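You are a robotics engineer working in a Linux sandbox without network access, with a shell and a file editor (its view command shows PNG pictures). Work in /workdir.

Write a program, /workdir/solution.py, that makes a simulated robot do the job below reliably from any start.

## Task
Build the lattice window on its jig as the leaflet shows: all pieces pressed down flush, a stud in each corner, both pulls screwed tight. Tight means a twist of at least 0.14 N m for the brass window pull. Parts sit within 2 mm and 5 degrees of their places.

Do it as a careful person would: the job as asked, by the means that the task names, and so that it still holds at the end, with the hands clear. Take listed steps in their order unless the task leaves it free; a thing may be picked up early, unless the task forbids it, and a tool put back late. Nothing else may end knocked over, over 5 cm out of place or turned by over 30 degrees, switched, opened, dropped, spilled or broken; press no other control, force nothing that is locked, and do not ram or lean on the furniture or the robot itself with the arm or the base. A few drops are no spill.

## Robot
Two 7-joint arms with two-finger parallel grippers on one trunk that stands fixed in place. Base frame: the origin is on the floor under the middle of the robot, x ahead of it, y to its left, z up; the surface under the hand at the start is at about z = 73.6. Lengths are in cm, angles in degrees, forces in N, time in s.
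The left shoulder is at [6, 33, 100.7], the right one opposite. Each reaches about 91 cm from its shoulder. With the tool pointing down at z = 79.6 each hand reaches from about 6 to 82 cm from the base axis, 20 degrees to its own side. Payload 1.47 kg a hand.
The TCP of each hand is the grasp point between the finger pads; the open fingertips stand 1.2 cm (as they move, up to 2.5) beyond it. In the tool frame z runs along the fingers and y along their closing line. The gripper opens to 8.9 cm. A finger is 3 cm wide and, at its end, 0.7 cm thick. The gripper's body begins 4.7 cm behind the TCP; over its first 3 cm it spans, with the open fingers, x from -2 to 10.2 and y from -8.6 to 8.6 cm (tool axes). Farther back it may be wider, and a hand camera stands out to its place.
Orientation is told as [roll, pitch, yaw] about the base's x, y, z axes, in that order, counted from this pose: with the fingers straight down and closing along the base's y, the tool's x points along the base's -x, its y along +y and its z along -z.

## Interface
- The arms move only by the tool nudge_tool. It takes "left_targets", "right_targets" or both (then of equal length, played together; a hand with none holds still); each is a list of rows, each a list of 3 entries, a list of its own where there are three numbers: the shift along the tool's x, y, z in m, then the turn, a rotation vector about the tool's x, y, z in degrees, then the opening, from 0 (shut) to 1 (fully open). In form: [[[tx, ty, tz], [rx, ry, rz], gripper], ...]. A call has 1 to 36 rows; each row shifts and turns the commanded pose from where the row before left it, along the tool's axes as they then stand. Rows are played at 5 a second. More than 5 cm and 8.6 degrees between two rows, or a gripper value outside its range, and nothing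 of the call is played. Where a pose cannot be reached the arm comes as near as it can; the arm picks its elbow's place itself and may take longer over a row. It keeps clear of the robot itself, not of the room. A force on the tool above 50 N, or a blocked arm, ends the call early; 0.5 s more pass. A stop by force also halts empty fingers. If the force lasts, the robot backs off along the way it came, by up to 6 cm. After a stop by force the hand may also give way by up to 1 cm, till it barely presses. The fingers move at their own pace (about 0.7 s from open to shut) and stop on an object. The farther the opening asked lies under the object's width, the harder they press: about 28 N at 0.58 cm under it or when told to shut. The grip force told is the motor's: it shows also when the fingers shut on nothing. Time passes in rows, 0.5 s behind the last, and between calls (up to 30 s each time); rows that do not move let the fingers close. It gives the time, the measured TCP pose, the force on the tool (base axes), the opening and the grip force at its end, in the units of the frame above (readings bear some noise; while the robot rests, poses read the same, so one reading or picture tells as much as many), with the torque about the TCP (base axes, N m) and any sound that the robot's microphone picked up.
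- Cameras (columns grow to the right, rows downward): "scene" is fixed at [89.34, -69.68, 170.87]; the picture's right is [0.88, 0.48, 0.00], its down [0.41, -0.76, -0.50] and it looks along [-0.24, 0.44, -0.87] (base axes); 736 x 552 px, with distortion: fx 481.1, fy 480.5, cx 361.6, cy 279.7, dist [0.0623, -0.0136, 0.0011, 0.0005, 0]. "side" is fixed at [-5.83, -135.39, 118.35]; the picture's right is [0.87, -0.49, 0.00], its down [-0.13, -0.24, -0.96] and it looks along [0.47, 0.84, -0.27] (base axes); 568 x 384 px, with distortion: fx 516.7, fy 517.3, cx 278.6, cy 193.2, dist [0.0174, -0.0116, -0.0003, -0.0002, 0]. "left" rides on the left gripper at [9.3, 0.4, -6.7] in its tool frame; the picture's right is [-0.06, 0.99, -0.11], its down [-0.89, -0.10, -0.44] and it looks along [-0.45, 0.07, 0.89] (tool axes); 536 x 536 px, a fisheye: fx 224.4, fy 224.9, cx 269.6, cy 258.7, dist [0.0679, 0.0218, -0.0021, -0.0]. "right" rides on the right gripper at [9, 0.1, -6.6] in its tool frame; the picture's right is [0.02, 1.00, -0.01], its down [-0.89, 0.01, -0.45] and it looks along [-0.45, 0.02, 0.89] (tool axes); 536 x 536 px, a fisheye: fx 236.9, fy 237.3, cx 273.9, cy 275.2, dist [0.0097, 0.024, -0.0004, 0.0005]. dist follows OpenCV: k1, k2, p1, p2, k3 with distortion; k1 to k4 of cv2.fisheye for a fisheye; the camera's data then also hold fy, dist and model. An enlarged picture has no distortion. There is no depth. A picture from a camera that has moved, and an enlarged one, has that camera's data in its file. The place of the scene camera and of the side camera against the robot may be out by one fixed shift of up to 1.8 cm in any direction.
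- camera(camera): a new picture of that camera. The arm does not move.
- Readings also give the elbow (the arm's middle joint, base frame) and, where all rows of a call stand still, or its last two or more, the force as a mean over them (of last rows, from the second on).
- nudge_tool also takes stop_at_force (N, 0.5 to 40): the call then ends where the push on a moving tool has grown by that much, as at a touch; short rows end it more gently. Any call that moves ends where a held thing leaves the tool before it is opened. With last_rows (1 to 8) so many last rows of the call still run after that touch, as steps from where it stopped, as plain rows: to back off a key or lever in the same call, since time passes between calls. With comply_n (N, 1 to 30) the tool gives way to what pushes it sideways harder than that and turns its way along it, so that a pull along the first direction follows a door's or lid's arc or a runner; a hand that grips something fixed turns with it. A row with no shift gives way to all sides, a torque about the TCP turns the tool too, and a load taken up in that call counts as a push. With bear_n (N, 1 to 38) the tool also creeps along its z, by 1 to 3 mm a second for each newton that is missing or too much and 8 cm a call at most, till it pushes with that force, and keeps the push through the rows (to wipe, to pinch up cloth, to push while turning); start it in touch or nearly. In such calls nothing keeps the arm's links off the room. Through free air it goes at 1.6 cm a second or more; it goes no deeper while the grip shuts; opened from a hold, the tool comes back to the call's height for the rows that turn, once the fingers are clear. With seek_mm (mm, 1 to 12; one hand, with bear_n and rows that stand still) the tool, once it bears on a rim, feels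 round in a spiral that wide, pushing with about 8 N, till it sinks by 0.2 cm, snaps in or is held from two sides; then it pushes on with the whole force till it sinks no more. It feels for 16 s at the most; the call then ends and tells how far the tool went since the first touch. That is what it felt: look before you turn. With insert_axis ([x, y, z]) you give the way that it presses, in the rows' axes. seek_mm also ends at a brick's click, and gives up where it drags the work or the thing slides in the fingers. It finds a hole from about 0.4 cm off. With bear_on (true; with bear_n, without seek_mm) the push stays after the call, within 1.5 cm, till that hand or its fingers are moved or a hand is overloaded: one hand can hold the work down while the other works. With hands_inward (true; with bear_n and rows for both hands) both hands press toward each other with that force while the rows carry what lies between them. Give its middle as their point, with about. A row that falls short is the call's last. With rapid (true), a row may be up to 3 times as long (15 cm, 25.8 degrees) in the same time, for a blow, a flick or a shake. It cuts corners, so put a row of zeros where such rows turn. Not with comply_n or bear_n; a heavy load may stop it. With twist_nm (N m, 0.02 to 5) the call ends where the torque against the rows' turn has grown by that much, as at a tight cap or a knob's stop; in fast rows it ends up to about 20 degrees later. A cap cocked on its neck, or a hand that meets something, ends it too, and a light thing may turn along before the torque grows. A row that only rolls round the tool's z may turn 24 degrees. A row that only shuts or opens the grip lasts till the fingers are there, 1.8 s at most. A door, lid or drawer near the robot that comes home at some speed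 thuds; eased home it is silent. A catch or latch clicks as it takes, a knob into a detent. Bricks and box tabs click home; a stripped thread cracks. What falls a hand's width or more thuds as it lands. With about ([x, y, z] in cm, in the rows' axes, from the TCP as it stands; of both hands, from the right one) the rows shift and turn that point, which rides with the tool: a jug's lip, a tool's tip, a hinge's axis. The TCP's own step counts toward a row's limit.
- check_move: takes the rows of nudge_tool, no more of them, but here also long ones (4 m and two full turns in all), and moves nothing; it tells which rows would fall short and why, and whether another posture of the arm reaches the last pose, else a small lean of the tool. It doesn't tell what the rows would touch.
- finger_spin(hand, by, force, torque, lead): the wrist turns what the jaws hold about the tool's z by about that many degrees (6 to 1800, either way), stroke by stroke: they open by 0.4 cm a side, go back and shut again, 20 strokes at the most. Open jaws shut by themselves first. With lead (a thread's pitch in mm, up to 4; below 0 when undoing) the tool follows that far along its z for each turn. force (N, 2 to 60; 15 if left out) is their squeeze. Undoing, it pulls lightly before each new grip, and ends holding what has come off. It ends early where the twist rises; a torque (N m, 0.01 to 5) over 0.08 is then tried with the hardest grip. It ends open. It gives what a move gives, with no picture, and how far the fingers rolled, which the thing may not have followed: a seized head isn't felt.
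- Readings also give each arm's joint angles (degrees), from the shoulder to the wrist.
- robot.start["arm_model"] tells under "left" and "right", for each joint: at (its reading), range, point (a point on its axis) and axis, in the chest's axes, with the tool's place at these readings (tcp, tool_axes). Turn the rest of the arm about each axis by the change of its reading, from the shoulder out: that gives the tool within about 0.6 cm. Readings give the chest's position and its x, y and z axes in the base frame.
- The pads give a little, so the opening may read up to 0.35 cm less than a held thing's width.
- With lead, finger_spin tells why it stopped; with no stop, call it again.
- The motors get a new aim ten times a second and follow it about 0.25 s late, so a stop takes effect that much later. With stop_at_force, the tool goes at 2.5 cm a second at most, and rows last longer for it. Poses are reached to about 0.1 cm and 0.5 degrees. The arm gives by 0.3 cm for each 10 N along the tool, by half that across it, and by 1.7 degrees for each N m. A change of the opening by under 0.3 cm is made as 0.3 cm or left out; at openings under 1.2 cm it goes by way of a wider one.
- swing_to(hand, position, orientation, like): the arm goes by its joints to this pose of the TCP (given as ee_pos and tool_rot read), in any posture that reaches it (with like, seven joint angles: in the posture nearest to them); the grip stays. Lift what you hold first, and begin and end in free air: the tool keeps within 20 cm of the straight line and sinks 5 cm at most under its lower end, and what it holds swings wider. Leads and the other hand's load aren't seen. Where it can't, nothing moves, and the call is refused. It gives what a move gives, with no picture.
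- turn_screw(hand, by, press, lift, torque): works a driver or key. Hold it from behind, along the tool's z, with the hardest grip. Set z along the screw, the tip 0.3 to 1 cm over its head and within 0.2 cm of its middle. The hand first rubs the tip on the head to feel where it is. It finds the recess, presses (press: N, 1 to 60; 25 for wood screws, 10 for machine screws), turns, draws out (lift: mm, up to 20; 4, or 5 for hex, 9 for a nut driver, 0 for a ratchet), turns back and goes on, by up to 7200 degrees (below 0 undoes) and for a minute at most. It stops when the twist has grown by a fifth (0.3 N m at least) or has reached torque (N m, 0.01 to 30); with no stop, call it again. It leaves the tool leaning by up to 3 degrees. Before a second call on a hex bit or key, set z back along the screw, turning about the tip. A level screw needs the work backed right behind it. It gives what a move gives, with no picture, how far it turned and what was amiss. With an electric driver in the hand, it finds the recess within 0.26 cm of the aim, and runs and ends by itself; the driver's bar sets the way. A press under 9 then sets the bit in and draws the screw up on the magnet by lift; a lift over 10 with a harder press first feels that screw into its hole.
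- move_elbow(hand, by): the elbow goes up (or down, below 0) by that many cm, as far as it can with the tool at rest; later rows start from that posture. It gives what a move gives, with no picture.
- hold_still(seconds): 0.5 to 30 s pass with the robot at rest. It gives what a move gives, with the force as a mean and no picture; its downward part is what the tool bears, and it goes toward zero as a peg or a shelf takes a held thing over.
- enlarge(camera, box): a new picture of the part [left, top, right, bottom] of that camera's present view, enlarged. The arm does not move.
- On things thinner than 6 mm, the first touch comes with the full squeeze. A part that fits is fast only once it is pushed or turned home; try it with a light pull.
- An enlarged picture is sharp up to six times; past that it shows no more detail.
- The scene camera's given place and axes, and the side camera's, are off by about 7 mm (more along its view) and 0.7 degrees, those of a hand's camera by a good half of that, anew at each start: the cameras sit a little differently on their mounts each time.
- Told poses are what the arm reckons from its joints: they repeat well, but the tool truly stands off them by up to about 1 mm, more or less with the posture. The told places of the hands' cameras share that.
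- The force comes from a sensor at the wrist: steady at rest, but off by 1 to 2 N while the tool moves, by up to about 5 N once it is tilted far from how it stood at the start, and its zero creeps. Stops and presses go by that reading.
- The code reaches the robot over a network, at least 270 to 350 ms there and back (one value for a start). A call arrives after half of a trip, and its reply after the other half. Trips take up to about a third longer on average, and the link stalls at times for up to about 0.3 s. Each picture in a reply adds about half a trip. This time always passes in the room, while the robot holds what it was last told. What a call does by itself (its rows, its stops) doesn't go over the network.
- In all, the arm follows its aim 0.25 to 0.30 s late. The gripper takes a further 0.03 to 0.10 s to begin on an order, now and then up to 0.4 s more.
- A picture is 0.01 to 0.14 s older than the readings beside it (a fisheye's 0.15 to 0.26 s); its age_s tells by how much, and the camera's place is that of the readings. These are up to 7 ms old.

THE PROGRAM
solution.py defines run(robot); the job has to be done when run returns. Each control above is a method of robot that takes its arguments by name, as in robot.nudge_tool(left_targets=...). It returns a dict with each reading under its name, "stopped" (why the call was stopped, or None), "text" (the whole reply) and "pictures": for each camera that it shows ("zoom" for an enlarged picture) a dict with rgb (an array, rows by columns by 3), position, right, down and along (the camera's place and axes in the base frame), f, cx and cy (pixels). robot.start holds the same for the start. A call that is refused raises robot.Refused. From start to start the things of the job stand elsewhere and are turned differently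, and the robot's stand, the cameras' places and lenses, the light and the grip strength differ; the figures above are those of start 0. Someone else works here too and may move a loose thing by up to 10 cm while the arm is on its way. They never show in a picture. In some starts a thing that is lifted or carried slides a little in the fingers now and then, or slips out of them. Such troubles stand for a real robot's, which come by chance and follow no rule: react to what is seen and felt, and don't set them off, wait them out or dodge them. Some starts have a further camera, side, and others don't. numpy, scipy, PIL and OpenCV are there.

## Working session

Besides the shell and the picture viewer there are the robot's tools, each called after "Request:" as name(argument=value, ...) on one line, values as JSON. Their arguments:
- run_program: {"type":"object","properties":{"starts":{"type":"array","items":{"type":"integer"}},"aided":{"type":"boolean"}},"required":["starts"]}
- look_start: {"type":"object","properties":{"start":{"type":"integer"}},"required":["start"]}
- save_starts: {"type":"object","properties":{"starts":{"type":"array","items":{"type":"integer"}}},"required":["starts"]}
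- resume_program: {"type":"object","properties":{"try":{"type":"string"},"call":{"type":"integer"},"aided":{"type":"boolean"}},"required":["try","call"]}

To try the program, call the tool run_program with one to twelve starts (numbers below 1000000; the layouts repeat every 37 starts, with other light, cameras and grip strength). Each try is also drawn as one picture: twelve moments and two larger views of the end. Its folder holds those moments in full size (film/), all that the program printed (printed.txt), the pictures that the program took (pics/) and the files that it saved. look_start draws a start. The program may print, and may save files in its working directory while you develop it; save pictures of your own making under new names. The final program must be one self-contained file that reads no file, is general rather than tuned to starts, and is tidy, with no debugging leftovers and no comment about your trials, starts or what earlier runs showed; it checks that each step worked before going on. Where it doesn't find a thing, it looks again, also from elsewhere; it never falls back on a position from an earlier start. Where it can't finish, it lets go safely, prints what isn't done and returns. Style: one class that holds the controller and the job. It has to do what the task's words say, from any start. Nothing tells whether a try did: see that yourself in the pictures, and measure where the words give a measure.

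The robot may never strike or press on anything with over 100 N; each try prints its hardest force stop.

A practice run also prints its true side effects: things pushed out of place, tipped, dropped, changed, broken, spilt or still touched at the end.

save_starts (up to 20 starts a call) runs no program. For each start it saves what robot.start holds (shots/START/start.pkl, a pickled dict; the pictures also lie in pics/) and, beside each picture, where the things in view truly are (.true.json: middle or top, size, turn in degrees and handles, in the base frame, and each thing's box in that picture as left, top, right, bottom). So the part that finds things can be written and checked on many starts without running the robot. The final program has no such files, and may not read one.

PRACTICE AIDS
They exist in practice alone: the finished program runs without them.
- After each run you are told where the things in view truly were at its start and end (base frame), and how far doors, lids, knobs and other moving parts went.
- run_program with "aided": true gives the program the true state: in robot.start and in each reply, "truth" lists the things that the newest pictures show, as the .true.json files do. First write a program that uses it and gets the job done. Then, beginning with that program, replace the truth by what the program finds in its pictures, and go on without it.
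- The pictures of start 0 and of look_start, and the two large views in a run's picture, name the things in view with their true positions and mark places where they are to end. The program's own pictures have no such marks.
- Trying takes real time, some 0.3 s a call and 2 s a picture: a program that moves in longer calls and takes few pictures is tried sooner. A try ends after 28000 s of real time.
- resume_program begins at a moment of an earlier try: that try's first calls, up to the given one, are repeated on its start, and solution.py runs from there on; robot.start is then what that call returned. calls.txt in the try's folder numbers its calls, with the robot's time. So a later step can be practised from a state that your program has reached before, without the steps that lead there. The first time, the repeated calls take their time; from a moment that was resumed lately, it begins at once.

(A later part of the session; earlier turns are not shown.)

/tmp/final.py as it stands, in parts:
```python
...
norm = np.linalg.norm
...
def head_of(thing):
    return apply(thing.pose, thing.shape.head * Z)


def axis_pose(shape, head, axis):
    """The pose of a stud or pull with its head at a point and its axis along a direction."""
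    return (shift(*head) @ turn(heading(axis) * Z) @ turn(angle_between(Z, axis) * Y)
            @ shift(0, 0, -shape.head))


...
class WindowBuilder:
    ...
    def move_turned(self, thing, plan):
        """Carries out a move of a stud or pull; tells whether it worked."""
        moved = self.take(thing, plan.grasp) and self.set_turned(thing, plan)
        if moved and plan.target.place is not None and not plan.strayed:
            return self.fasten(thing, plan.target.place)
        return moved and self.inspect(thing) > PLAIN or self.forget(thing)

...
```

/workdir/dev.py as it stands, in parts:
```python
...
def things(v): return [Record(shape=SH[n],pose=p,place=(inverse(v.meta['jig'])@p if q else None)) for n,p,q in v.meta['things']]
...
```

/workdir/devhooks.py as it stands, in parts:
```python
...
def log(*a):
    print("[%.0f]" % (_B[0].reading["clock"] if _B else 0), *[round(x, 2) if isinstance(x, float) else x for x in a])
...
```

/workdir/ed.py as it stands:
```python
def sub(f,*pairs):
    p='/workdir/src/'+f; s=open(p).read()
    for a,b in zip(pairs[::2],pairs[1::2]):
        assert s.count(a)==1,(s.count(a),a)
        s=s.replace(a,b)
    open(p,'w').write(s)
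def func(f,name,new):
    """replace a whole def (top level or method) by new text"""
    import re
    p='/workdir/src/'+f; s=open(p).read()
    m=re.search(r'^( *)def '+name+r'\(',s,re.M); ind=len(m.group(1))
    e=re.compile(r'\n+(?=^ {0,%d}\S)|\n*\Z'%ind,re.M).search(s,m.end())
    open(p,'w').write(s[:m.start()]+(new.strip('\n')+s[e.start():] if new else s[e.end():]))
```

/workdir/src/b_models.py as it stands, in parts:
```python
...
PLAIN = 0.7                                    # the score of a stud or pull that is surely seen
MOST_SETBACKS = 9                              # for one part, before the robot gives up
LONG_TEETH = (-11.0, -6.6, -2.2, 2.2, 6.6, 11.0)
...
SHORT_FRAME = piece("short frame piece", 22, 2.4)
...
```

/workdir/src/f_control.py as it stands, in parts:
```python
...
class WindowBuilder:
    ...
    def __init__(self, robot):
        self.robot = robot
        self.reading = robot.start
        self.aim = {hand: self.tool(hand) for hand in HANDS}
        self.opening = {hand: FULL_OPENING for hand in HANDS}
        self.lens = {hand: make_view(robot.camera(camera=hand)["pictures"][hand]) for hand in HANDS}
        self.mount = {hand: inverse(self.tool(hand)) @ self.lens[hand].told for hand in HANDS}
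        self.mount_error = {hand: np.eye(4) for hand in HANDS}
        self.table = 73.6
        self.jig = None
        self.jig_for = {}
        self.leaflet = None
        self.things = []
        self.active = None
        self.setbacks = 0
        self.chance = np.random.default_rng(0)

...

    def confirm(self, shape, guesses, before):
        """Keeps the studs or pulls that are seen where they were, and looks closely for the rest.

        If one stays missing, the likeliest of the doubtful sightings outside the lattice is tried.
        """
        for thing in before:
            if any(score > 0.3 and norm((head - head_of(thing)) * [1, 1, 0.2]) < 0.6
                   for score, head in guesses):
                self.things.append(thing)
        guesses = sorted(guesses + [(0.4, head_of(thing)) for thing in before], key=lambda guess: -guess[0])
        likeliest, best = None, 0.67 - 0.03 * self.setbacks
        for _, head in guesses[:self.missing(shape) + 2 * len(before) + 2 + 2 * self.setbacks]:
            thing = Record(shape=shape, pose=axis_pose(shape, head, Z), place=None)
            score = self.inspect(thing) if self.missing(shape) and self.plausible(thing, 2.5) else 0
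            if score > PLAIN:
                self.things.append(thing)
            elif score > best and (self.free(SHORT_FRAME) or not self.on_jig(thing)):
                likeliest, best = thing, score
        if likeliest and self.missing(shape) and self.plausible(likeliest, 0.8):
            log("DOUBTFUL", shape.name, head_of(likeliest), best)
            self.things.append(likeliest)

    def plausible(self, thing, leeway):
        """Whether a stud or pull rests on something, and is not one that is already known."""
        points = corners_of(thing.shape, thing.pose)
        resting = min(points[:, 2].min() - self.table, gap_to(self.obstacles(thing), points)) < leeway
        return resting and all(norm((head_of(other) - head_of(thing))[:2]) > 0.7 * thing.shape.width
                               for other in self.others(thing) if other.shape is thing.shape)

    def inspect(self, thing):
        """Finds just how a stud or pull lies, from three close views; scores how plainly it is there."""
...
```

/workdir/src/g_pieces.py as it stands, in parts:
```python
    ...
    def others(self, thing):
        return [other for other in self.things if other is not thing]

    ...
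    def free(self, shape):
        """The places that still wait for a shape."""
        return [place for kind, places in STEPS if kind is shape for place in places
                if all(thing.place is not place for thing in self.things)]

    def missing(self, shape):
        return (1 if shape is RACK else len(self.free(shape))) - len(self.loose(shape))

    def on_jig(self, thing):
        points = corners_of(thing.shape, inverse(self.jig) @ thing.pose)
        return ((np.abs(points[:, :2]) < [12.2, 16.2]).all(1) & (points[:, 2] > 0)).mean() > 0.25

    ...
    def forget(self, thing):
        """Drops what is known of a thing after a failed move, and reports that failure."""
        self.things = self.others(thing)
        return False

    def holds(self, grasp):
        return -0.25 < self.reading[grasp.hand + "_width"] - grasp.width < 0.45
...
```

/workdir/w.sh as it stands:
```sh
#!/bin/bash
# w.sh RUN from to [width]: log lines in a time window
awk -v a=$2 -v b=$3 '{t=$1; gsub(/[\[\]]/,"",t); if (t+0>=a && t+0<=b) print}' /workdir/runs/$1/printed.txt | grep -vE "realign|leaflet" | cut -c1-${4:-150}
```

View /workdir/m1.png

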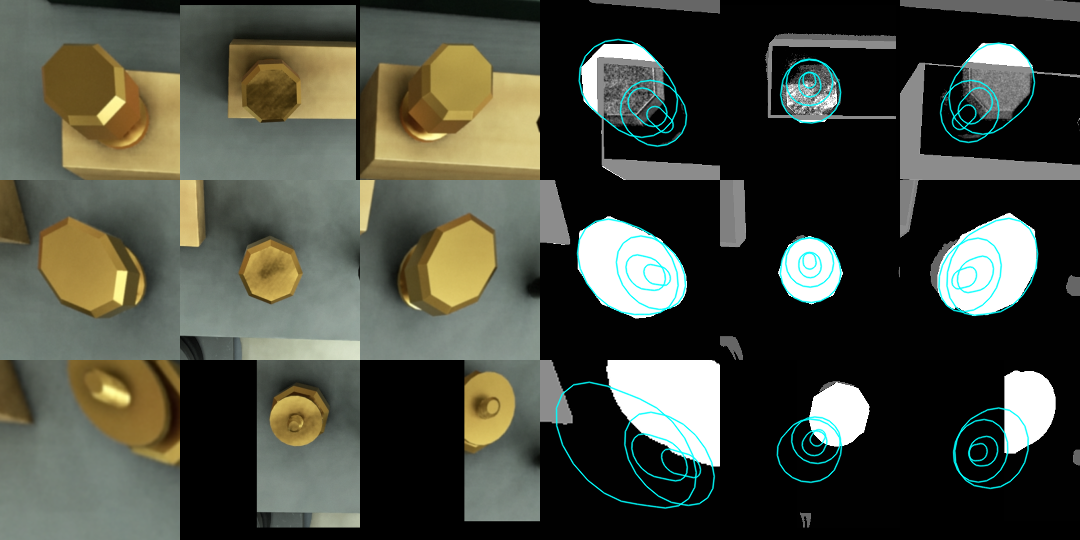

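```bash
cd /workdir && cat > e.py <<'EOF'
from ed import *
func('f_control.py','confirm','''    def confirm(self, shape, guesses, before):
        """Keeps the studs or pulls that are seen where they were, and looks closely for the rest.

        If one stays missing, the likeliest of the doubtful sightings outside the lattice is tried.
        """
        for thing in before:
            if any(score > 0.3 and norm((head - head_of(thing)) * [1, 1, 0.2]) < 0.6
                   for score, head in guesses):
                self.things.append(thing)
        earlier = before + [thing for thing in self.forgotten if thing.shape is shape][-2:]
        guesses = sorted(guesses + [(0.4, head_of(thing)) for thing in earlier], key=lambda guess: -guess[0])
        likeliest, best = None, 0.67 - 0.03 * self.setbacks
        for _, head in guesses[:self.missing(shape) + 2 * len(earlier) + 2 + 2 * self.setbacks]:
            thing = Record(shape=shape, pose=axis_pose(shape, head, Z), place=None)
            score = self.inspect(thing) if self.missing(shape) and self.plausible(thing, 2.5) else 0
            expected = any(norm(head_of(thing) - head_of(other)) < 0.4 for other in before)
            if score > (FAINT if expected else PLAIN):
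                self.things.append(thing)
            elif score > best and (self.free(SHORT_FRAME) or not self.on_jig(thing)):
                likeliest, best = thing, score
        if likeliest and self.missing(shape) and self.plausible(likeliest, 0.8):
            log("DOUBTFUL", shape.name, head_of(likeliest), best)
            self.things.append(likeliest)
''')
sub('f_control.py','''        self.things = []
''','''        self.things = []
        self.forgotten = []
''')
sub('g_pieces.py','''        self.things = self.others(thing)
        return False
''','''        self.things = self.others(thing)
        self.forgotten.append(thing)
        return False
''')
sub('h_small.py','self.inspect(thing) > PLAIN or','self.inspect(thing) > FAINT or')
sub('b_models.py','''MOST_SETBACKS = 9 ''','''FAINT = 0.55                                   # enough of a score where one is expected
MOST_SETBACKS = 9 ''')
EOF
PYTHONPATH=/workdir python3 e.py && ./build.sh && python3 final.py
```

```text
2040 lines; long: []
unused globals []
unknown self attrs set()
```

Request:
run_program(starts=[89,59,126,128,135,116,111,112,113,114])

```text
start 89: the program ran to its end; ended at 1599 s after 751 calls; force stops 0; side effects: none; picture: runs/057_start89/film.png
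truly, at the start (base frame, cm): long frame piece middle [58.3, -64.8, 74.7], turned 1.0 degrees; long frame piece middle [56.7, 35.2, 74.7], turned 171.0 degrees; long lattice bar middle [59.4, 17.0, 74.7], turned 1.0 degrees; long lattice bar middle [58.1, 21.3, 74.7], turned -1.0 degrees; long lattice bar middle [52.7, -70.4, 74.7], turned -173.0 degrees; short frame piece middle [55.7, -33.8, 74.7], turned 1.0 degrees; short frame piece middle [58.5, -42.0, 74.7], turned -2.0 degrees; short lattice bar middle [61.3, -49.9, 74.7], turned -1.0 degrees; short lattice bar middle [54.2, 6.2, 74.7], turned 175.0 degrees; short lattice bar middle [54.6, -54.0, 74.7], turned -7.0 degrees; short lattice bar middle [51.5, -58.3, 74.7], turned -11.0 degrees; short lattice bar middle [59.7, 12.2, 74.7], turned -177.0 degrees; iron corner stud middle [42.0, 17.5, 75.3], turned 144.0 degrees; iron corner stud middle [38.7, -18.8, 75.3], turned 17.0 degrees; iron corner stud middle [39.0, -36.1, 75.3], turned -41.0 degrees; iron corner stud middle [47.3, -18.6, 75.3], turned -59.0 degrees
truly, at the end (base frame, cm): long frame piece middle [70.5, -15.7, 75.9], turned 86.0 degrees; long frame piece middle [50.9, -14.5, 75.9], turned 86.0 degrees; long lattice bar middle [65.3, -15.4, 75.9], turned 86.0 degrees; long lattice bar middle [56.1, -14.8, 75.9], turned -94.0 degrees; long lattice bar middle [60.7, -15.1, 75.9], turned -94.0 degrees; short frame piece middle [61.6, -1.3, 75.9], turned -4.0 degrees; short frame piece middle [59.8, -28.9, 75.9], turned -4.0 degrees; short lattice bar middle [60.7, -15.1, 75.9], turned -4.0 degrees; short lattice bar middle [61.0, -10.7, 75.9], turned 176.0 degrees; short lattice bar middle [60.4, -19.5, 75.9], turned -4.0 degrees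; short lattice bar middle [60.1, -23.9, 75.9], turned -4.0 degrees; short lattice bar middle [61.3, -6.3, 75.9], turned 176.0 degrees; iron corner stud middle [51.8, -0.7, 76.7], turned 112.0 degrees; iron corner stud middle [69.6, -29.5, 76.7], turned -15.0 degrees; iron corner stud middle [50.0, -28.2, 76.7], turned -31.0 degrees; iron corner stud middle [71.4, -1.9, 76.7], turned -32.0 degrees
.01 [-0.3, -0.4, 1.1] None
The window is built.
                                                                                                                                                                                                                                                                                                                                                                                                                                                                                                                                                                                                                                                                                                                                                                                                                                                                                                                                                                                                                                                                                                                                                                                                                                                                                                                                                                                                                                                                                                                                                                                                                                                                                                                                                                                                                                                                                                                                                                                                                               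                                                                                                                                                                                                                                                                                                                                                                                                                                                                                                                   .

start 59: the program ran to its end; ended at 2185 s after 1133 calls; force stops 0; side effects: none; picture: runs/057_start59/film.png
truly, at the start (base frame, cm): long frame piece middle [58.6, -38.5, 74.9], turned -179.0 degrees; long frame piece middle [59.3, 27.3, 74.9], turned 8.0 degrees; long lattice bar middle [57.6, 31.7, 74.9], turned 3.0 degrees; long lattice bar middle [71.8, -42.5, 74.9], turned -1.0 degrees; long lattice bar middle [58.9, 22.1, 74.9], turned -178.0 degrees; short frame piece middle [68.3, 53.0, 74.9], turned 173.0 degrees; short frame piece middle [63.9, -50.5, 74.9], turned -171.0 degrees; short lattice bar middle [62.1, -29.2, 74.9], turned 9.0 degrees; short lattice bar middle [58.4, -34.5, 74.9], turned 1.0 degrees; short lattice bar middle [60.1, -20.4, 74.9], turned 9.0 degrees; short lattice bar middle [59.0, 40.7, 74.9], turned 24.0 degrees; short lattice bar middle [53.2, -24.8, 74.9], turned -179.0 degrees; iron corner stud middle [39.2, -2.5, 75.5], turned -173.0 degrees; iron corner stud middle [47.9, -14.5, 75.5], turned 50.0 degrees; iron corner stud middle [40.3, 18.5, 75.5], turned -156.0 degrees; iron corner stud middle [63.0, -16.4, 75.5], turned -79.0 degrees
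truly, at the end (base frame, cm): long frame piece middle [71.0, 0.9, 76.1], turned -89.0 degrees; long frame piece middle [51.3, 0.7, 76.1], turned -89.0 degrees; long lattice bar middle [56.6, 0.7, 76.1], turned -89.0 degrees; long lattice bar middle [65.8, 0.8, 76.1], turned 91.0 degrees; long lattice bar middle [61.2, 0.8, 76.1], turned 91.0 degrees; short frame piece middle [61.0, 14.6, 76.1], turned -180.0 degrees; short frame piece middle [61.4, -13.0, 76.1], turned -179.0 degrees; short lattice bar middle [61.2, 0.8, 76.1], turned 1.0 degrees; short lattice bar middle [61.3, -8.0, 76.1], turned 1.0 degrees; short lattice bar middle [61.2, -3.6, 76.1], turned 1.0 degrees; short lattice bar middle [61.0, 9.6, 76.1], turned 1.0 degrees; short lattice bar middle [61.1, 5.2, 76.1], turned -179.0 degrees; iron corner stud middle [51.2, 14.5, 76.9], turned -140.0 degrees; iron corner stud middle [71.2, -12.9, 76.9], turned 45.0 degrees; iron corner stud middle [51.5, -13.1, 76.9], turned -170.0 degrees; iron corner stud middle [70.8, 14.7, 76.9], turned -7.0 degrees
ealign [-0.24 -0.13 -0.09]
The window is built.
                                                                                                                                                                                                                                                                                                                                                                                                                                                                                                                                                                                                                                                                                                                                                                                                                                                                                                                                                                                                                                                                                                                                                                                                                                                                                                                  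                                                                                                                                                                                                                                                                                                                                                                                                                                                                                                                                                                                                                                                                                                                                                                                                                                                                                                                                                                                                                                                                                                                                                                                                                                .

start 126: the program ran to its end; ended at 1630 s after 792 calls; force stops 0; side effects: none; picture: runs/057_start126/film.png
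truly, at the start (base frame, cm): long frame piece middle [58.3, -64.8, 75.8], turned 1.0 degrees; long frame piece middle [56.7, 35.2, 75.8], turned 171.0 degrees; long lattice bar middle [59.4, 17.0, 75.8], turned 1.0 degrees; long lattice bar middle [58.1, 21.3, 75.8], turned -1.0 degrees; long lattice bar middle [52.7, -70.4, 75.8], turned -173.0 degrees; short frame piece middle [55.7, -33.8, 75.8], turned 1.0 degrees; short frame piece middle [58.5, -42.0, 75.8], turned -2.0 degrees; short lattice bar middle [61.3, -49.9, 75.8], turned -1.0 degrees; short lattice bar middle [54.2, 6.2, 75.8], turned 175.0 degrees; short lattice bar middle [54.6, -54.0, 75.8], turned -7.0 degrees; short lattice bar middle [51.5, -58.3, 75.8], turned -11.0 degrees; short lattice bar middle [59.7, 12.2, 75.8], turned -177.0 degrees; iron corner stud middle [42.0, 17.5, 76.4], turned 144.0 degrees; iron corner stud middle [38.7, -18.8, 76.4], turned 17.0 degrees; iron corner stud middle [39.0, -36.1, 76.4], turned -41.0 degrees; iron corner stud middle [47.3, -18.6, 76.4], turned -59.0 degrees
truly, at the end (base frame, cm): long frame piece middle [70.5, -15.8, 77.0], turned 86.0 degrees; long frame piece middle [50.9, -14.5, 77.0], turned 86.0 degrees; long lattice bar middle [65.3, -15.4, 77.0], turned 86.0 degrees; long lattice bar middle [56.1, -14.8, 77.0], turned -94.0 degrees; long lattice bar middle [60.7, -15.1, 77.0], turned -94.0 degrees; short frame piece middle [61.6, -1.4, 77.0], turned -4.0 degrees; short frame piece middle [59.8, -28.9, 77.0], turned -4.0 degrees; short lattice bar middle [60.7, -15.1, 77.0], turned -4.0 degrees; short lattice bar middle [61.0, -10.7, 77.0], turned 176.0 degrees; short lattice bar middle [60.4, -19.5, 77.0], turned -4.0 degrees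; short lattice bar middle [60.1, -23.9, 77.0], turned -4.0 degrees; short lattice bar middle [61.2, -6.3, 77.0], turned 176.0 degrees; iron corner stud middle [51.8, -0.7, 77.8], turned 142.0 degrees; iron corner stud middle [69.6, -29.6, 77.8], turned -2.0 degrees; iron corner stud middle [50.0, -28.2, 77.8], turned -17.0 degrees; iron corner stud middle [71.4, -2.0, 77.8], turned -33.0 degrees
 -0.0 [0.6, 0.7, 0.0] None
The window is built.
                                                                                                                                                                                                                                                                                                                                                                                                                                                                                                                                                                                                                                                                                                                                                                                                                                                                                                                                                                                                                                                                                                                                                                                                                                                                                                                                                                                                                                                                                                                                                                                                                                                                                                                                                                                                                                                                                                                                                                                                                                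                                                                                                                                                                                                                                                                                                                                                                                                                                                                                                                  .

start 128: the program ran to its end; ended at 1837 s after 828 calls; force stops 0; side effects: none; picture: runs/057_start128/film.png
truly, at the start (base frame, cm): long frame piece middle [61.5, 7.9, 74.9], turned -3.0 degrees; long frame piece middle [66.4, 32.0, 74.9], turned -4.0 degrees; long lattice bar middle [58.0, -65.6, 74.9], turned -9.0 degrees; long lattice bar middle [64.1, 17.3, 74.9], turned 169.0 degrees; long lattice bar middle [72.5, 42.2, 74.9], turned 12.0 degrees; short frame piece middle [77.2, -51.7, 74.9], turned -11.0 degrees; short frame piece middle [64.5, -40.9, 74.9], turned 178.0 degrees; short lattice bar middle [62.7, -36.1, 74.9], turned 173.0 degrees; short lattice bar middle [59.6, -46.5, 74.9], turned 6.0 degrees; short lattice bar middle [63.9, 22.7, 74.9], turned 163.0 degrees; short lattice bar middle [57.8, -30.5, 74.9], turned 170.0 degrees; short lattice bar middle [61.6, -57.6, 74.9], turned 14.0 degrees; iron corner stud middle [46.0, -11.7, 75.5], turned 21.0 degrees; iron corner stud middle [48.6, -36.5, 75.5], turned -22.0 degrees; iron corner stud middle [43.9, -15.7, 75.5], turned 42.0 degrees; iron corner stud middle [45.9, -40.2, 75.5], turned -77.0 degrees
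truly, at the end (base frame, cm): long frame piece middle [76.6, -11.6, 76.1], turned 88.0 degrees; long frame piece middle [57.0, -10.9, 76.1], turned -92.0 degrees; long lattice bar middle [71.4, -11.4, 76.1], turned -92.0 degrees; long lattice bar middle [62.2, -11.1, 76.1], turned 88.0 degrees; long lattice bar middle [66.8, -11.2, 76.1], turned -92.0 degrees; short frame piece middle [67.3, 2.5, 76.1], turned -2.0 degrees; short frame piece middle [66.4, -25.0, 76.1], turned 178.0 degrees; short lattice bar middle [66.8, -11.2, 76.1], turned 178.0 degrees; short lattice bar middle [66.7, -15.6, 76.1], turned -2.0 degrees; short lattice bar middle [67.1, -2.4, 76.1], turned 178.0 degrees; short lattice bar middle [66.9, -6.8, 76.1], turned 178.0 degrees; short lattice bar middle [66.5, -20.0, 76.1], turned -2.0 degrees; iron corner stud middle [76.1, -25.4, 76.9], turned 17.0 degrees; iron corner stud middle [56.6, -24.7, 76.9], turned 4.0 degrees; iron corner stud middle [57.5, 2.9, 76.9], turned 57.0 degrees; iron corner stud middle [77.1, 2.2, 76.9], turned -171.0 degrees
0.03 [-0.4, 1.0, 0.7] None
The window is built.
                                                                                                                                                                                                                                                                                                                                                                                                                                                                                                                                                                                                                                                                                                                                                                                                                                                                                                                                                                                                                                                                                                                                                                                                                                                                                                      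                                                                                                                                                                                                                                                                                                                                                                                                                                                                                                                                                                                                                                                                                                                                                                                                                                                                                                                                                                                                                                                                                                                                                                                                                                            .

start 135: the program ran to its end; ended at 1641 s after 747 calls; force stops 0; side effects: none; picture: runs/057_start135/film.png
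truly, at the start (base frame, cm): long frame piece middle [70.7, 6.0, 75.7], turned 175.0 degrees; long frame piece middle [74.4, 37.5, 75.7], turned 138.0 degrees; long lattice bar middle [74.8, 17.5, 75.7], turned -6.0 degrees; long lattice bar middle [71.3, 10.9, 75.7], turned -8.0 degrees; long lattice bar middle [74.0, 27.9, 75.7], turned -24.0 degrees; short frame piece middle [60.4, -61.7, 75.7], turned -5.0 degrees; short frame piece middle [48.1, -44.8, 75.7], turned 99.0 degrees; short lattice bar middle [69.4, -39.5, 75.7], turned 3.0 degrees; short lattice bar middle [65.7, -44.0, 75.7], turned 4.0 degrees; short lattice bar middle [64.2, -51.0, 75.7], turned -14.0 degrees; short lattice bar middle [65.2, -56.8, 75.7], turned 1.0 degrees; short lattice bar middle [66.4, -34.2, 75.7], turned 179.0 degrees; iron corner stud middle [51.6, 8.4, 76.2], turned -128.0 degrees; iron corner stud middle [51.7, 4.1, 76.2], turned -18.0 degrees; iron corner stud middle [72.6, -30.7, 76.2], turned 117.0 degrees; iron corner stud middle [47.6, -12.9, 76.2], turned -134.0 degrees
truly, at the end (base frame, cm): long frame piece middle [78.6, -13.8, 76.9], turned -92.0 degrees; long frame piece middle [59.0, -13.1, 76.9], turned 88.0 degrees; long lattice bar middle [68.8, -13.5, 76.9], turned -92.0 degrees; long lattice bar middle [73.4, -13.6, 76.9], turned 88.0 degrees; long lattice bar middle [64.2, -13.3, 76.9], turned -92.0 degrees; short frame piece middle [68.4, -27.2, 76.9], turned -2.0 degrees; short frame piece middle [69.2, 0.4, 76.9], turned 178.0 degrees; short lattice bar middle [68.8, -13.5, 76.9], turned -2.0 degrees; short lattice bar middle [69.0, -4.7, 76.9], turned -2.0 degrees; short lattice bar middle [68.6, -17.9, 76.9], turned -2.0 degrees; short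 lattice bar middle [68.5, -22.2, 76.9], turned -2.0 degrees; short lattice bar middle [68.9, -9.1, 76.9], turned 178.0 degrees; iron corner stud middle [59.4, 0.7, 77.6], turned -135.0 degrees; iron corner stud middle [58.5, -26.9, 77.6], turned -47.0 degrees; iron corner stud middle [79.0, 0.0, 77.6], turned -120.0 degrees; iron corner stud middle [78.2, -27.6, 77.6], turned -155.0 degrees
ealign [ 0.   -0.12 -0.34]
The window is built.
                                                                                                                                                                                                                                                                                                                                                                                                                                                                                                                                                                                                                                                                                                                                                                                                                                                                                                                                                                                                                                                                                                                                                                                                                                                                                                                                                                                                                                                                                                                                                                                                                                                                                                                                                                                                                                                                                                                                                                                                                                     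                                                                                                                                                                                                                                                                                                                                                                                                                                                                                                             .

start 116: the program ran to its end; ended at 1974 s after 1164 calls; force stops 0; side effects: none; picture: runs/057_start116/film.png
truly, at the start (base frame, cm): long frame piece middle [55.8, 28.9, 75.8], turned -13.0 degrees; long frame piece middle [54.8, -57.9, 75.8], turned -3.0 degrees; long lattice bar middle [49.7, -51.2, 75.8], turned 165.0 degrees; long lattice bar middle [61.0, 21.2, 75.8], turned 2.0 degrees; long lattice bar middle [50.3, -36.9, 75.8], turned 179.0 degrees; short frame piece middle [48.3, -46.1, 75.8], turned 169.0 degrees; short frame piece middle [54.5, 7.0, 75.8], turned -172.0 degrees; short lattice bar middle [52.8, -31.6, 75.8], turned 173.0 degrees; short lattice bar middle [52.6, -40.0, 75.8], turned -180.0 degrees; short lattice bar middle [68.4, 34.3, 75.8], turned -29.0 degrees; short lattice bar middle [58.0, -73.6, 75.8], turned -26.0 degrees; short lattice bar middle [57.2, 15.3, 75.8], turned -177.0 degrees; iron corner stud middle [39.6, 17.3, 76.4], turned 159.0 degrees; iron corner stud middle [56.1, 11.6, 76.4], turned 141.0 degrees; iron corner stud middle [34.9, -11.4, 76.4], turned -7.0 degrees; iron corner stud middle [35.1, -17.4, 76.4], turned 102.0 degrees
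truly, at the end (base frame, cm): long frame piece middle [47.3, -13.2, 77.0], turned -96.0 degrees; long frame piece middle [66.8, -15.2, 77.0], turned 84.0 degrees; long lattice bar middle [61.6, -14.7, 77.0], turned -96.0 degrees; long lattice bar middle [57.1, -14.2, 77.0], turned -96.0 degrees; long lattice bar middle [52.5, -13.7, 77.0], turned -96.0 degrees; short frame piece middle [55.6, -27.9, 77.0], turned 174.0 degrees; short frame piece middle [58.4, -0.5, 77.0], turned 174.0 degrees; short lattice bar middle [54.1, -26.0, 78.5], turned 175.0 degrees; short lattice bar middle [56.6, -18.6, 77.0], turned 174.0 degrees; short lattice bar middle [57.9, -5.5, 77.0], turned -6.0 degrees; short lattice bar middle [56.2, -23.0, 77.0], turned -6.0 degrees; short lattice bar middle [57.5, -9.8, 77.0], turned 174.0 degrees; iron corner stud middle [39.6, 17.3, 76.4], turned 159.0 degrees; iron corner stud middle [56.1, 11.6, 76.4], turned 141.0 degrees; iron corner stud middle [34.9, -11.4, 76.4], turned -7.0 degrees; iron corner stud middle [35.1, -17.4, 76.4], turned 102.0 degrees
 in: 1 x short lattice bar, 4 x stud, 2 x pull.
                                                                                                                                                                                                                                                                                                                                                                                                                                                                                                                                                                                                                                                                                                                                                                                                                                                                                                                                                                                                                                                                                                                                                                                                                                                                                               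                                                                                                                                                                                                                                                                                                                                                                                                                                                                                                                                                                                                                                                                                                                                                                                                                                                                                                                                                                                                                                                                                                                                                                                                                                                   .

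start 111: the program ran to its end; ended at 1703 s after 764 calls; force stops 0; side effects: none; picture: runs/057_start111/film.png
truly, at the start (base frame, cm): long frame piece middle [65.6, 11.3, 74.0], turned -6.0 degrees; long frame piece middle [67.2, 15.2, 74.0], turned -6.0 degrees; long lattice bar middle [75.3, 23.7, 74.0], turned -1.0 degrees; long lattice bar middle [60.8, -48.8, 74.0], turned -2.0 degrees; long lattice bar middle [63.2, -40.3, 74.0], turned 172.0 degrees; short frame piece middle [58.6, -64.2, 74.0], turned -165.0 degrees; short frame piece middle [68.5, -35.3, 74.0], turned 174.0 degrees; short lattice bar middle [75.0, 35.7, 74.0], turned 163.0 degrees; short lattice bar middle [62.3, -45.0, 74.0], turned 2.0 degrees; short lattice bar middle [66.9, -30.1, 74.0], turned 168.0 degrees; short lattice bar middle [52.3, -54.7, 74.0], turned 11.0 degrees; short lattice bar middle [66.2, 31.5, 74.0], turned -4.0 degrees; iron corner stud middle [44.4, -12.6, 74.6], turned 21.0 degrees; iron corner stud middle [47.0, -26.4, 74.6], turned 175.0 degrees; iron corner stud middle [53.5, -27.9, 74.6], turned 179.0 degrees; iron corner stud middle [53.4, -32.6, 74.6], turned -83.0 degrees
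truly, at the end (base frame, cm): long frame piece middle [76.4, -10.6, 75.2], turned 84.0 degrees; long frame piece middle [56.9, -8.7, 75.2], turned -96.0 degrees; long lattice bar middle [62.0, -9.2, 75.2], turned -96.0 degrees; long lattice bar middle [66.6, -9.7, 75.2], turned 84.0 degrees; long lattice bar middle [71.2, -10.1, 75.2], turned -96.0 degrees; short frame piece middle [65.3, -23.4, 75.2], turned 174.0 degrees; short frame piece middle [68.0, 4.1, 75.2], turned 174.0 degrees; short lattice bar middle [67.4, -0.9, 75.2], turned 174.0 degrees; short lattice bar middle [66.2, -14.1, 75.2], turned -6.0 degrees; short lattice bar middle [66.6, -9.7, 75.2], turned 174.0 degrees; short lattice bar middle [65.7, -18.4, 75.2], turned -6.0 degrees; short lattice bar middle [67.0, -5.3, 75.2], turned -6.0 degrees; iron corner stud middle [77.7, 3.1, 76.0], turned -15.0 degrees; iron corner stud middle [58.2, 5.0, 76.0], turned -156.0 degrees; iron corner stud middle [75.0, -24.4, 76.0], turned -176.0 degrees; iron corner stud middle [55.6, -22.4, 76.0], turned -87.0 degrees
ealign [ 0.02 -0.22 -0.2 ]
The window is built.
                                                                                                                                                                                                                                                                                                                                                                                                                                                                                                                                                                                                                                                                                                                                                                                                                                                                                                                                                                                                                                                                                                                                                                                                                                                                                                     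                                                                                                                                                                                                                                                                                                                                                                                                                                                                                                                                                                                                                                                                                                                                                                                                                                                                                                                                                                                                                                                                                                                                                                                                                                             .

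start 112: the program ran to its end; ended at 1685 s after 778 calls; force stops 0; side effects: none; picture: runs/057_start112/film.png
truly, at the start (base frame, cm): long frame piece middle [59.3, -38.2, 75.8], turned 173.0 degrees; long frame piece middle [65.4, 33.7, 75.8], turned -6.0 degrees; long lattice bar middle [56.3, -60.6, 75.8], turned 174.0 degrees; long lattice bar middle [77.0, 16.4, 75.8], turned -11.0 degrees; long lattice bar middle [63.2, 23.7, 75.8], turned -8.0 degrees; short frame piece middle [69.4, 7.5, 75.8], turned -10.0 degrees; short frame piece middle [56.7, -33.1, 75.8], turned 168.0 degrees; short lattice bar middle [56.6, -43.7, 75.8], turned -2.0 degrees; short lattice bar middle [53.2, -69.2, 75.8], turned -155.0 degrees; short lattice bar middle [53.3, -52.3, 75.8], turned -2.0 degrees; short lattice bar middle [59.7, -56.9, 75.8], turned -4.0 degrees; short lattice bar middle [61.2, 14.7, 75.8], turned 172.0 degrees; iron corner stud middle [49.0, 11.2, 76.3], turned -31.0 degrees; iron corner stud middle [47.6, 7.2, 76.3], turned -138.0 degrees; iron corner stud middle [50.9, -12.3, 76.3], turned -134.0 degrees; iron corner stud middle [54.1, -47.6, 76.3], turned -127.0 degrees
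truly, at the end (base frame, cm): long frame piece middle [75.9, -14.8, 77.0], turned -97.0 degrees; long frame piece middle [56.4, -12.4, 77.0], turned -97.0 degrees; long lattice bar middle [70.8, -14.1, 77.0], turned -97.0 degrees; long lattice bar middle [66.2, -13.6, 77.0], turned -97.0 degrees; long lattice bar middle [61.6, -13.0, 77.0], turned -97.0 degrees; short frame piece middle [67.9, 0.1, 77.0], turned -7.0 degrees; short frame piece middle [64.5, -27.3, 77.0], turned 173.0 degrees; short lattice bar middle [66.7, -9.2, 77.0], turned -7.0 degrees; short lattice bar middle [65.1, -22.3, 77.0], turned 173.0 degrees; short lattice bar middle [66.2, -13.5, 77.0], turned -7.0 degrees; short lattice bar middle [65.6, -17.9, 77.0], turned -7.0 degrees; short lattice bar middle [67.2, -4.8, 77.0], turned 173.0 degrees; iron corner stud middle [54.8, -26.0, 77.7], turned -69.0 degrees; iron corner stud middle [74.2, -28.5, 77.7], turned -178.0 degrees; iron corner stud middle [77.6, -1.1, 77.7], turned -124.0 degrees; iron corner stud middle [58.1, 1.4, 77.7], turned -69.0 degrees
0.01 [-0.5, 0.0, 1.3] None
The window is built.
                                                                                                                                                                                                                                                                                                                                                                                                                                                                                                                                                                                                                                                                                                                                                                                                                                                                                                                                                                                                                                                                                                                                                                                                                                                                                               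                                                                                                                                                                                                                                                                                                                                                                                                                                                                                                                                                                                                                                                                                                                                                                                                                                                                                                                                                                                                                                                                                                                                                                                                                                                   .

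start 113: the program ran to its end; ended at 1572 s after 708 calls; force stops 0; side effects: none; picture: runs/057_start113/film.png
truly, at the start (base frame, cm): long frame piece middle [62.2, 19.2, 74.0], turned -6.0 degrees; long frame piece middle [59.0, 26.4, 74.0], turned 4.0 degrees; long lattice bar middle [60.3, 30.8, 74.0], turned 3.0 degrees; long lattice bar middle [58.8, -32.0, 74.0], turned 174.0 degrees; long lattice bar middle [65.1, 41.7, 74.0], turned -7.0 degrees; short frame piece middle [55.9, -19.9, 74.0], turned 6.0 degrees; short frame piece middle [60.9, -25.8, 74.0], turned -1.0 degrees; short lattice bar middle [57.0, 35.4, 74.0], turned 176.0 degrees; short lattice bar middle [67.5, -37.4, 74.0], turned 9.0 degrees; short lattice bar middle [54.2, -54.0, 74.0], turned -178.0 degrees; short lattice bar middle [67.8, -43.0, 74.0], turned -4.0 degrees; short lattice bar middle [65.6, -47.1, 74.0], turned 0.0 degrees; iron corner stud middle [48.6, 2.4, 74.6], turned 49.0 degrees; iron corner stud middle [46.2, 15.7, 74.6], turned -1.0 degrees; iron corner stud middle [48.9, -12.2, 74.6], turned 6.0 degrees; iron corner stud middle [41.0, 25.2, 74.6], turned -61.0 degrees
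truly, at the end (base frame, cm): long frame piece middle [72.0, -0.5, 75.2], turned -88.0 degrees; long frame piece middle [52.4, -1.2, 75.2], turned -88.0 degrees; long lattice bar middle [62.2, -0.8, 75.2], turned -88.0 degrees; long lattice bar middle [57.6, -1.0, 75.2], turned -88.0 degrees; long lattice bar middle [66.8, -0.7, 75.2], turned -88.0 degrees; short frame piece middle [61.6, 13.0, 75.2], turned 2.0 degrees; short frame piece middle [62.8, -14.6, 75.2], turned 2.0 degrees; short lattice bar middle [61.8, 8.0, 75.2], turned -178.0 degrees; short lattice bar middle [62.0, 3.6, 75.2], turned 2.0 degrees; short lattice bar middle [62.5, -9.6, 75.2], turned -178.0 degrees; short lattice bar middle [62.2, -0.8, 75.2], turned 2.0 degrees; short lattice bar middle [62.4, -5.2, 75.2], turned 2.0 degrees; iron corner stud middle [71.5, 13.3, 76.0], turned 26.0 degrees; iron corner stud middle [51.8, 12.6, 76.0], turned -24.0 degrees; iron corner stud middle [72.6, -14.3, 76.0], turned 29.0 degrees; iron corner stud middle [52.9, -14.9, 76.0], turned -80.0 degrees
ealign [ 0.03 -0.22 -0.22]
The window is built.
                                                                                                                                                                                                                                                                                                                                                                                                                                                                                                                                                                                                                                                                                                                                                                                                                                                                                                                                                                                                                                                                                                                                                                                                                                                                                                               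                                                                                                                                                                                                                                                                                                                                                                                                                                                                                                                                                                                                                                                                                                                                                                                                                                                                                                                                                                                                                                                                                                                                                                                                                                   .

start 114: the program ran to its end; ended at 1779 s after 822 calls; force stops 0; side effects: none; picture: runs/057_start114/film.png
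truly, at the start (base frame, cm): long frame piece middle [69.9, 20.1, 75.7], turned -10.0 degrees; long frame piece middle [57.5, -27.1, 75.7], turned -179.0 degrees; long lattice bar middle [62.8, -34.4, 75.7], turned -4.0 degrees; long lattice bar middle [66.6, -44.0, 75.7], turned 7.0 degrees; long lattice bar middle [59.7, -22.0, 75.7], turned 179.0 degrees; short frame piece middle [65.2, 25.7, 75.7], turned -7.0 degrees; short frame piece middle [75.1, 47.6, 75.7], turned -8.0 degrees; short lattice bar middle [70.8, 28.5, 75.7], turned -8.0 degrees; short lattice bar middle [66.7, -37.7, 75.7], turned -6.0 degrees; short lattice bar middle [52.4, -59.3, 75.7], turned 174.0 degrees; short lattice bar middle [65.3, 33.9, 75.7], turned -18.0 degrees; short lattice bar middle [49.7, -51.1, 75.7], turned 10.0 degrees; iron corner stud middle [43.8, 4.2, 76.3], turned -71.0 degrees; iron corner stud middle [47.0, 21.9, 76.3], turned -74.0 degrees; iron corner stud middle [53.5, 12.7, 76.3], turned 132.0 degrees; iron corner stud middle [51.0, 21.7, 76.3], turned -47.0 degrees
truly, at the end (base frame, cm): long frame piece middle [56.2, -0.5, 76.9], turned -94.0 degrees; long frame piece middle [75.8, -1.9, 76.9], turned -94.0 degrees; long lattice bar middle [70.6, -1.5, 76.9], turned 86.0 degrees; long lattice bar middle [66.0, -1.2, 76.9], turned 86.0 degrees; long lattice bar middle [61.5, -0.9, 76.9], turned -94.0 degrees; short frame piece middle [65.1, -15.0, 76.9], turned -4.0 degrees; short frame piece middle [67.0, 12.6, 76.9], turned -4.0 degrees; short lattice bar middle [66.3, 3.2, 76.9], turned -4.0 degrees; short lattice bar middle [66.0, -1.2, 76.9], turned -4.0 degrees; short lattice bar middle [65.4, -10.0, 76.9], turned 176.0 degrees; short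 lattice bar middle [66.6, 7.6, 76.9], turned -4.0 degrees; short lattice bar middle [65.7, -5.6, 76.9], turned -4.0 degrees; iron corner stud middle [74.9, -15.6, 77.7], turned -103.0 degrees; iron corner stud middle [57.2, 13.3, 77.7], turned -83.0 degrees; iron corner stud middle [76.8, 11.9, 77.7], turned 132.0 degrees; iron corner stud middle [55.3, -14.2, 77.7], turned -82.0 degrees
ealign [ 0.25 -0.09  0.18]
The window is built.
                                                                                                                                                                                                                                                                                                                                                                                                                                                                                                                                                                                                                                                                                                                                                                                                                                                                                                                                                                                                                                                                                                                                                                                                                                                                                                                                                                                                                                                                                                                                                                                                                                                                                                                                                                                                                                                                                                                                                                                                                                        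                                                                                                                                                                                                                                                                                                                                                                                                                                                                                                          .
```

```bash
cd /workdir && cp solution.py sol_057_dev.py; grep -n "SETBACK" runs/057_start116/printed.txt | head -3; ./w.sh 057_start116 1000 1420 170 | grep -v "inspect stud\|inspect pull\|leaflet\|elbow" | head -70
```

```text
104:[722] SETBACK 1
148:[1010] SETBACK 1
167:[1150] SETBACK 1
[1005]   closed  1.18 [-0.03 -0.    0.04]
[1010]   STOP stopped in row 11 (right hand): the held thing left the tool; the commanded pose is now th [ 59.27 -48.76   8.94] [-0.81 25.56  0.01]
[1010] SETBACK 1
[1063] inspect piece short lattice bar [ 57.29 -53.46  75.93] [0.99 0.44 0.66 0.38 0.99 0.47 0.51 0.39 0.67 0.32 0.37 0.48] -> 0 [-0.  0.  1.] view 132
[1063] survey missing [] views 122
[1063] plan short lattice bar 0.28 [ 0.  -8.8  0. ] 0
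[1063] take short lattice bar right [-2.3   0.    0.75] 0 2.8
[1080]   closed  1.18 [ 0.03  0.04 -0.03]
[1086]   in hand [0.04 0.   0.  ] [-0.   -0.   -0.05] 1.0
[1086]   jig seen [-0.01  0.05  0.  ] [-0.01 -0.01  0.03] 0.72
[1114]   SOUGHT [-0.05  0.01  0.71] [-0.1  -0.03 -0.04]  [-1.7  1.4  0.3]
[1114]   lowered left -0.04 [-0.1  -0.03] [-1.6, 1.3, 0.8] None
[1132] plan short lattice bar 8.24 [0. 0. 0.] 0
[1132] take short lattice bar right [-6.9   0.    1.41] 10 1.65
[1146]   closed  1.18 [-0.02  0.02 -0.02]
[1150]   STOP stopped in row 5 (right hand): the held thing left the tool; the commanded pose is now the [ 61.56 -22.81   9.27] [1.9  7.96 0.3 ]
[1150] SETBACK 1
[1188] survey missing [('short lattice bar', 1)] views 141
[1232] survey missing [('short lattice bar', 1)] views 151
[1232] SETBACK 2
[1279] survey missing [('short lattice bar', 1)] views 161
[1327] survey missing [('short lattice bar', 1)] views 171
[1327] SETBACK 3
[1371] survey missing [('short lattice bar', 1)] views 181
[1414] survey missing [('short lattice bar', 1)] views 191
[1414] SETBACK 4
```

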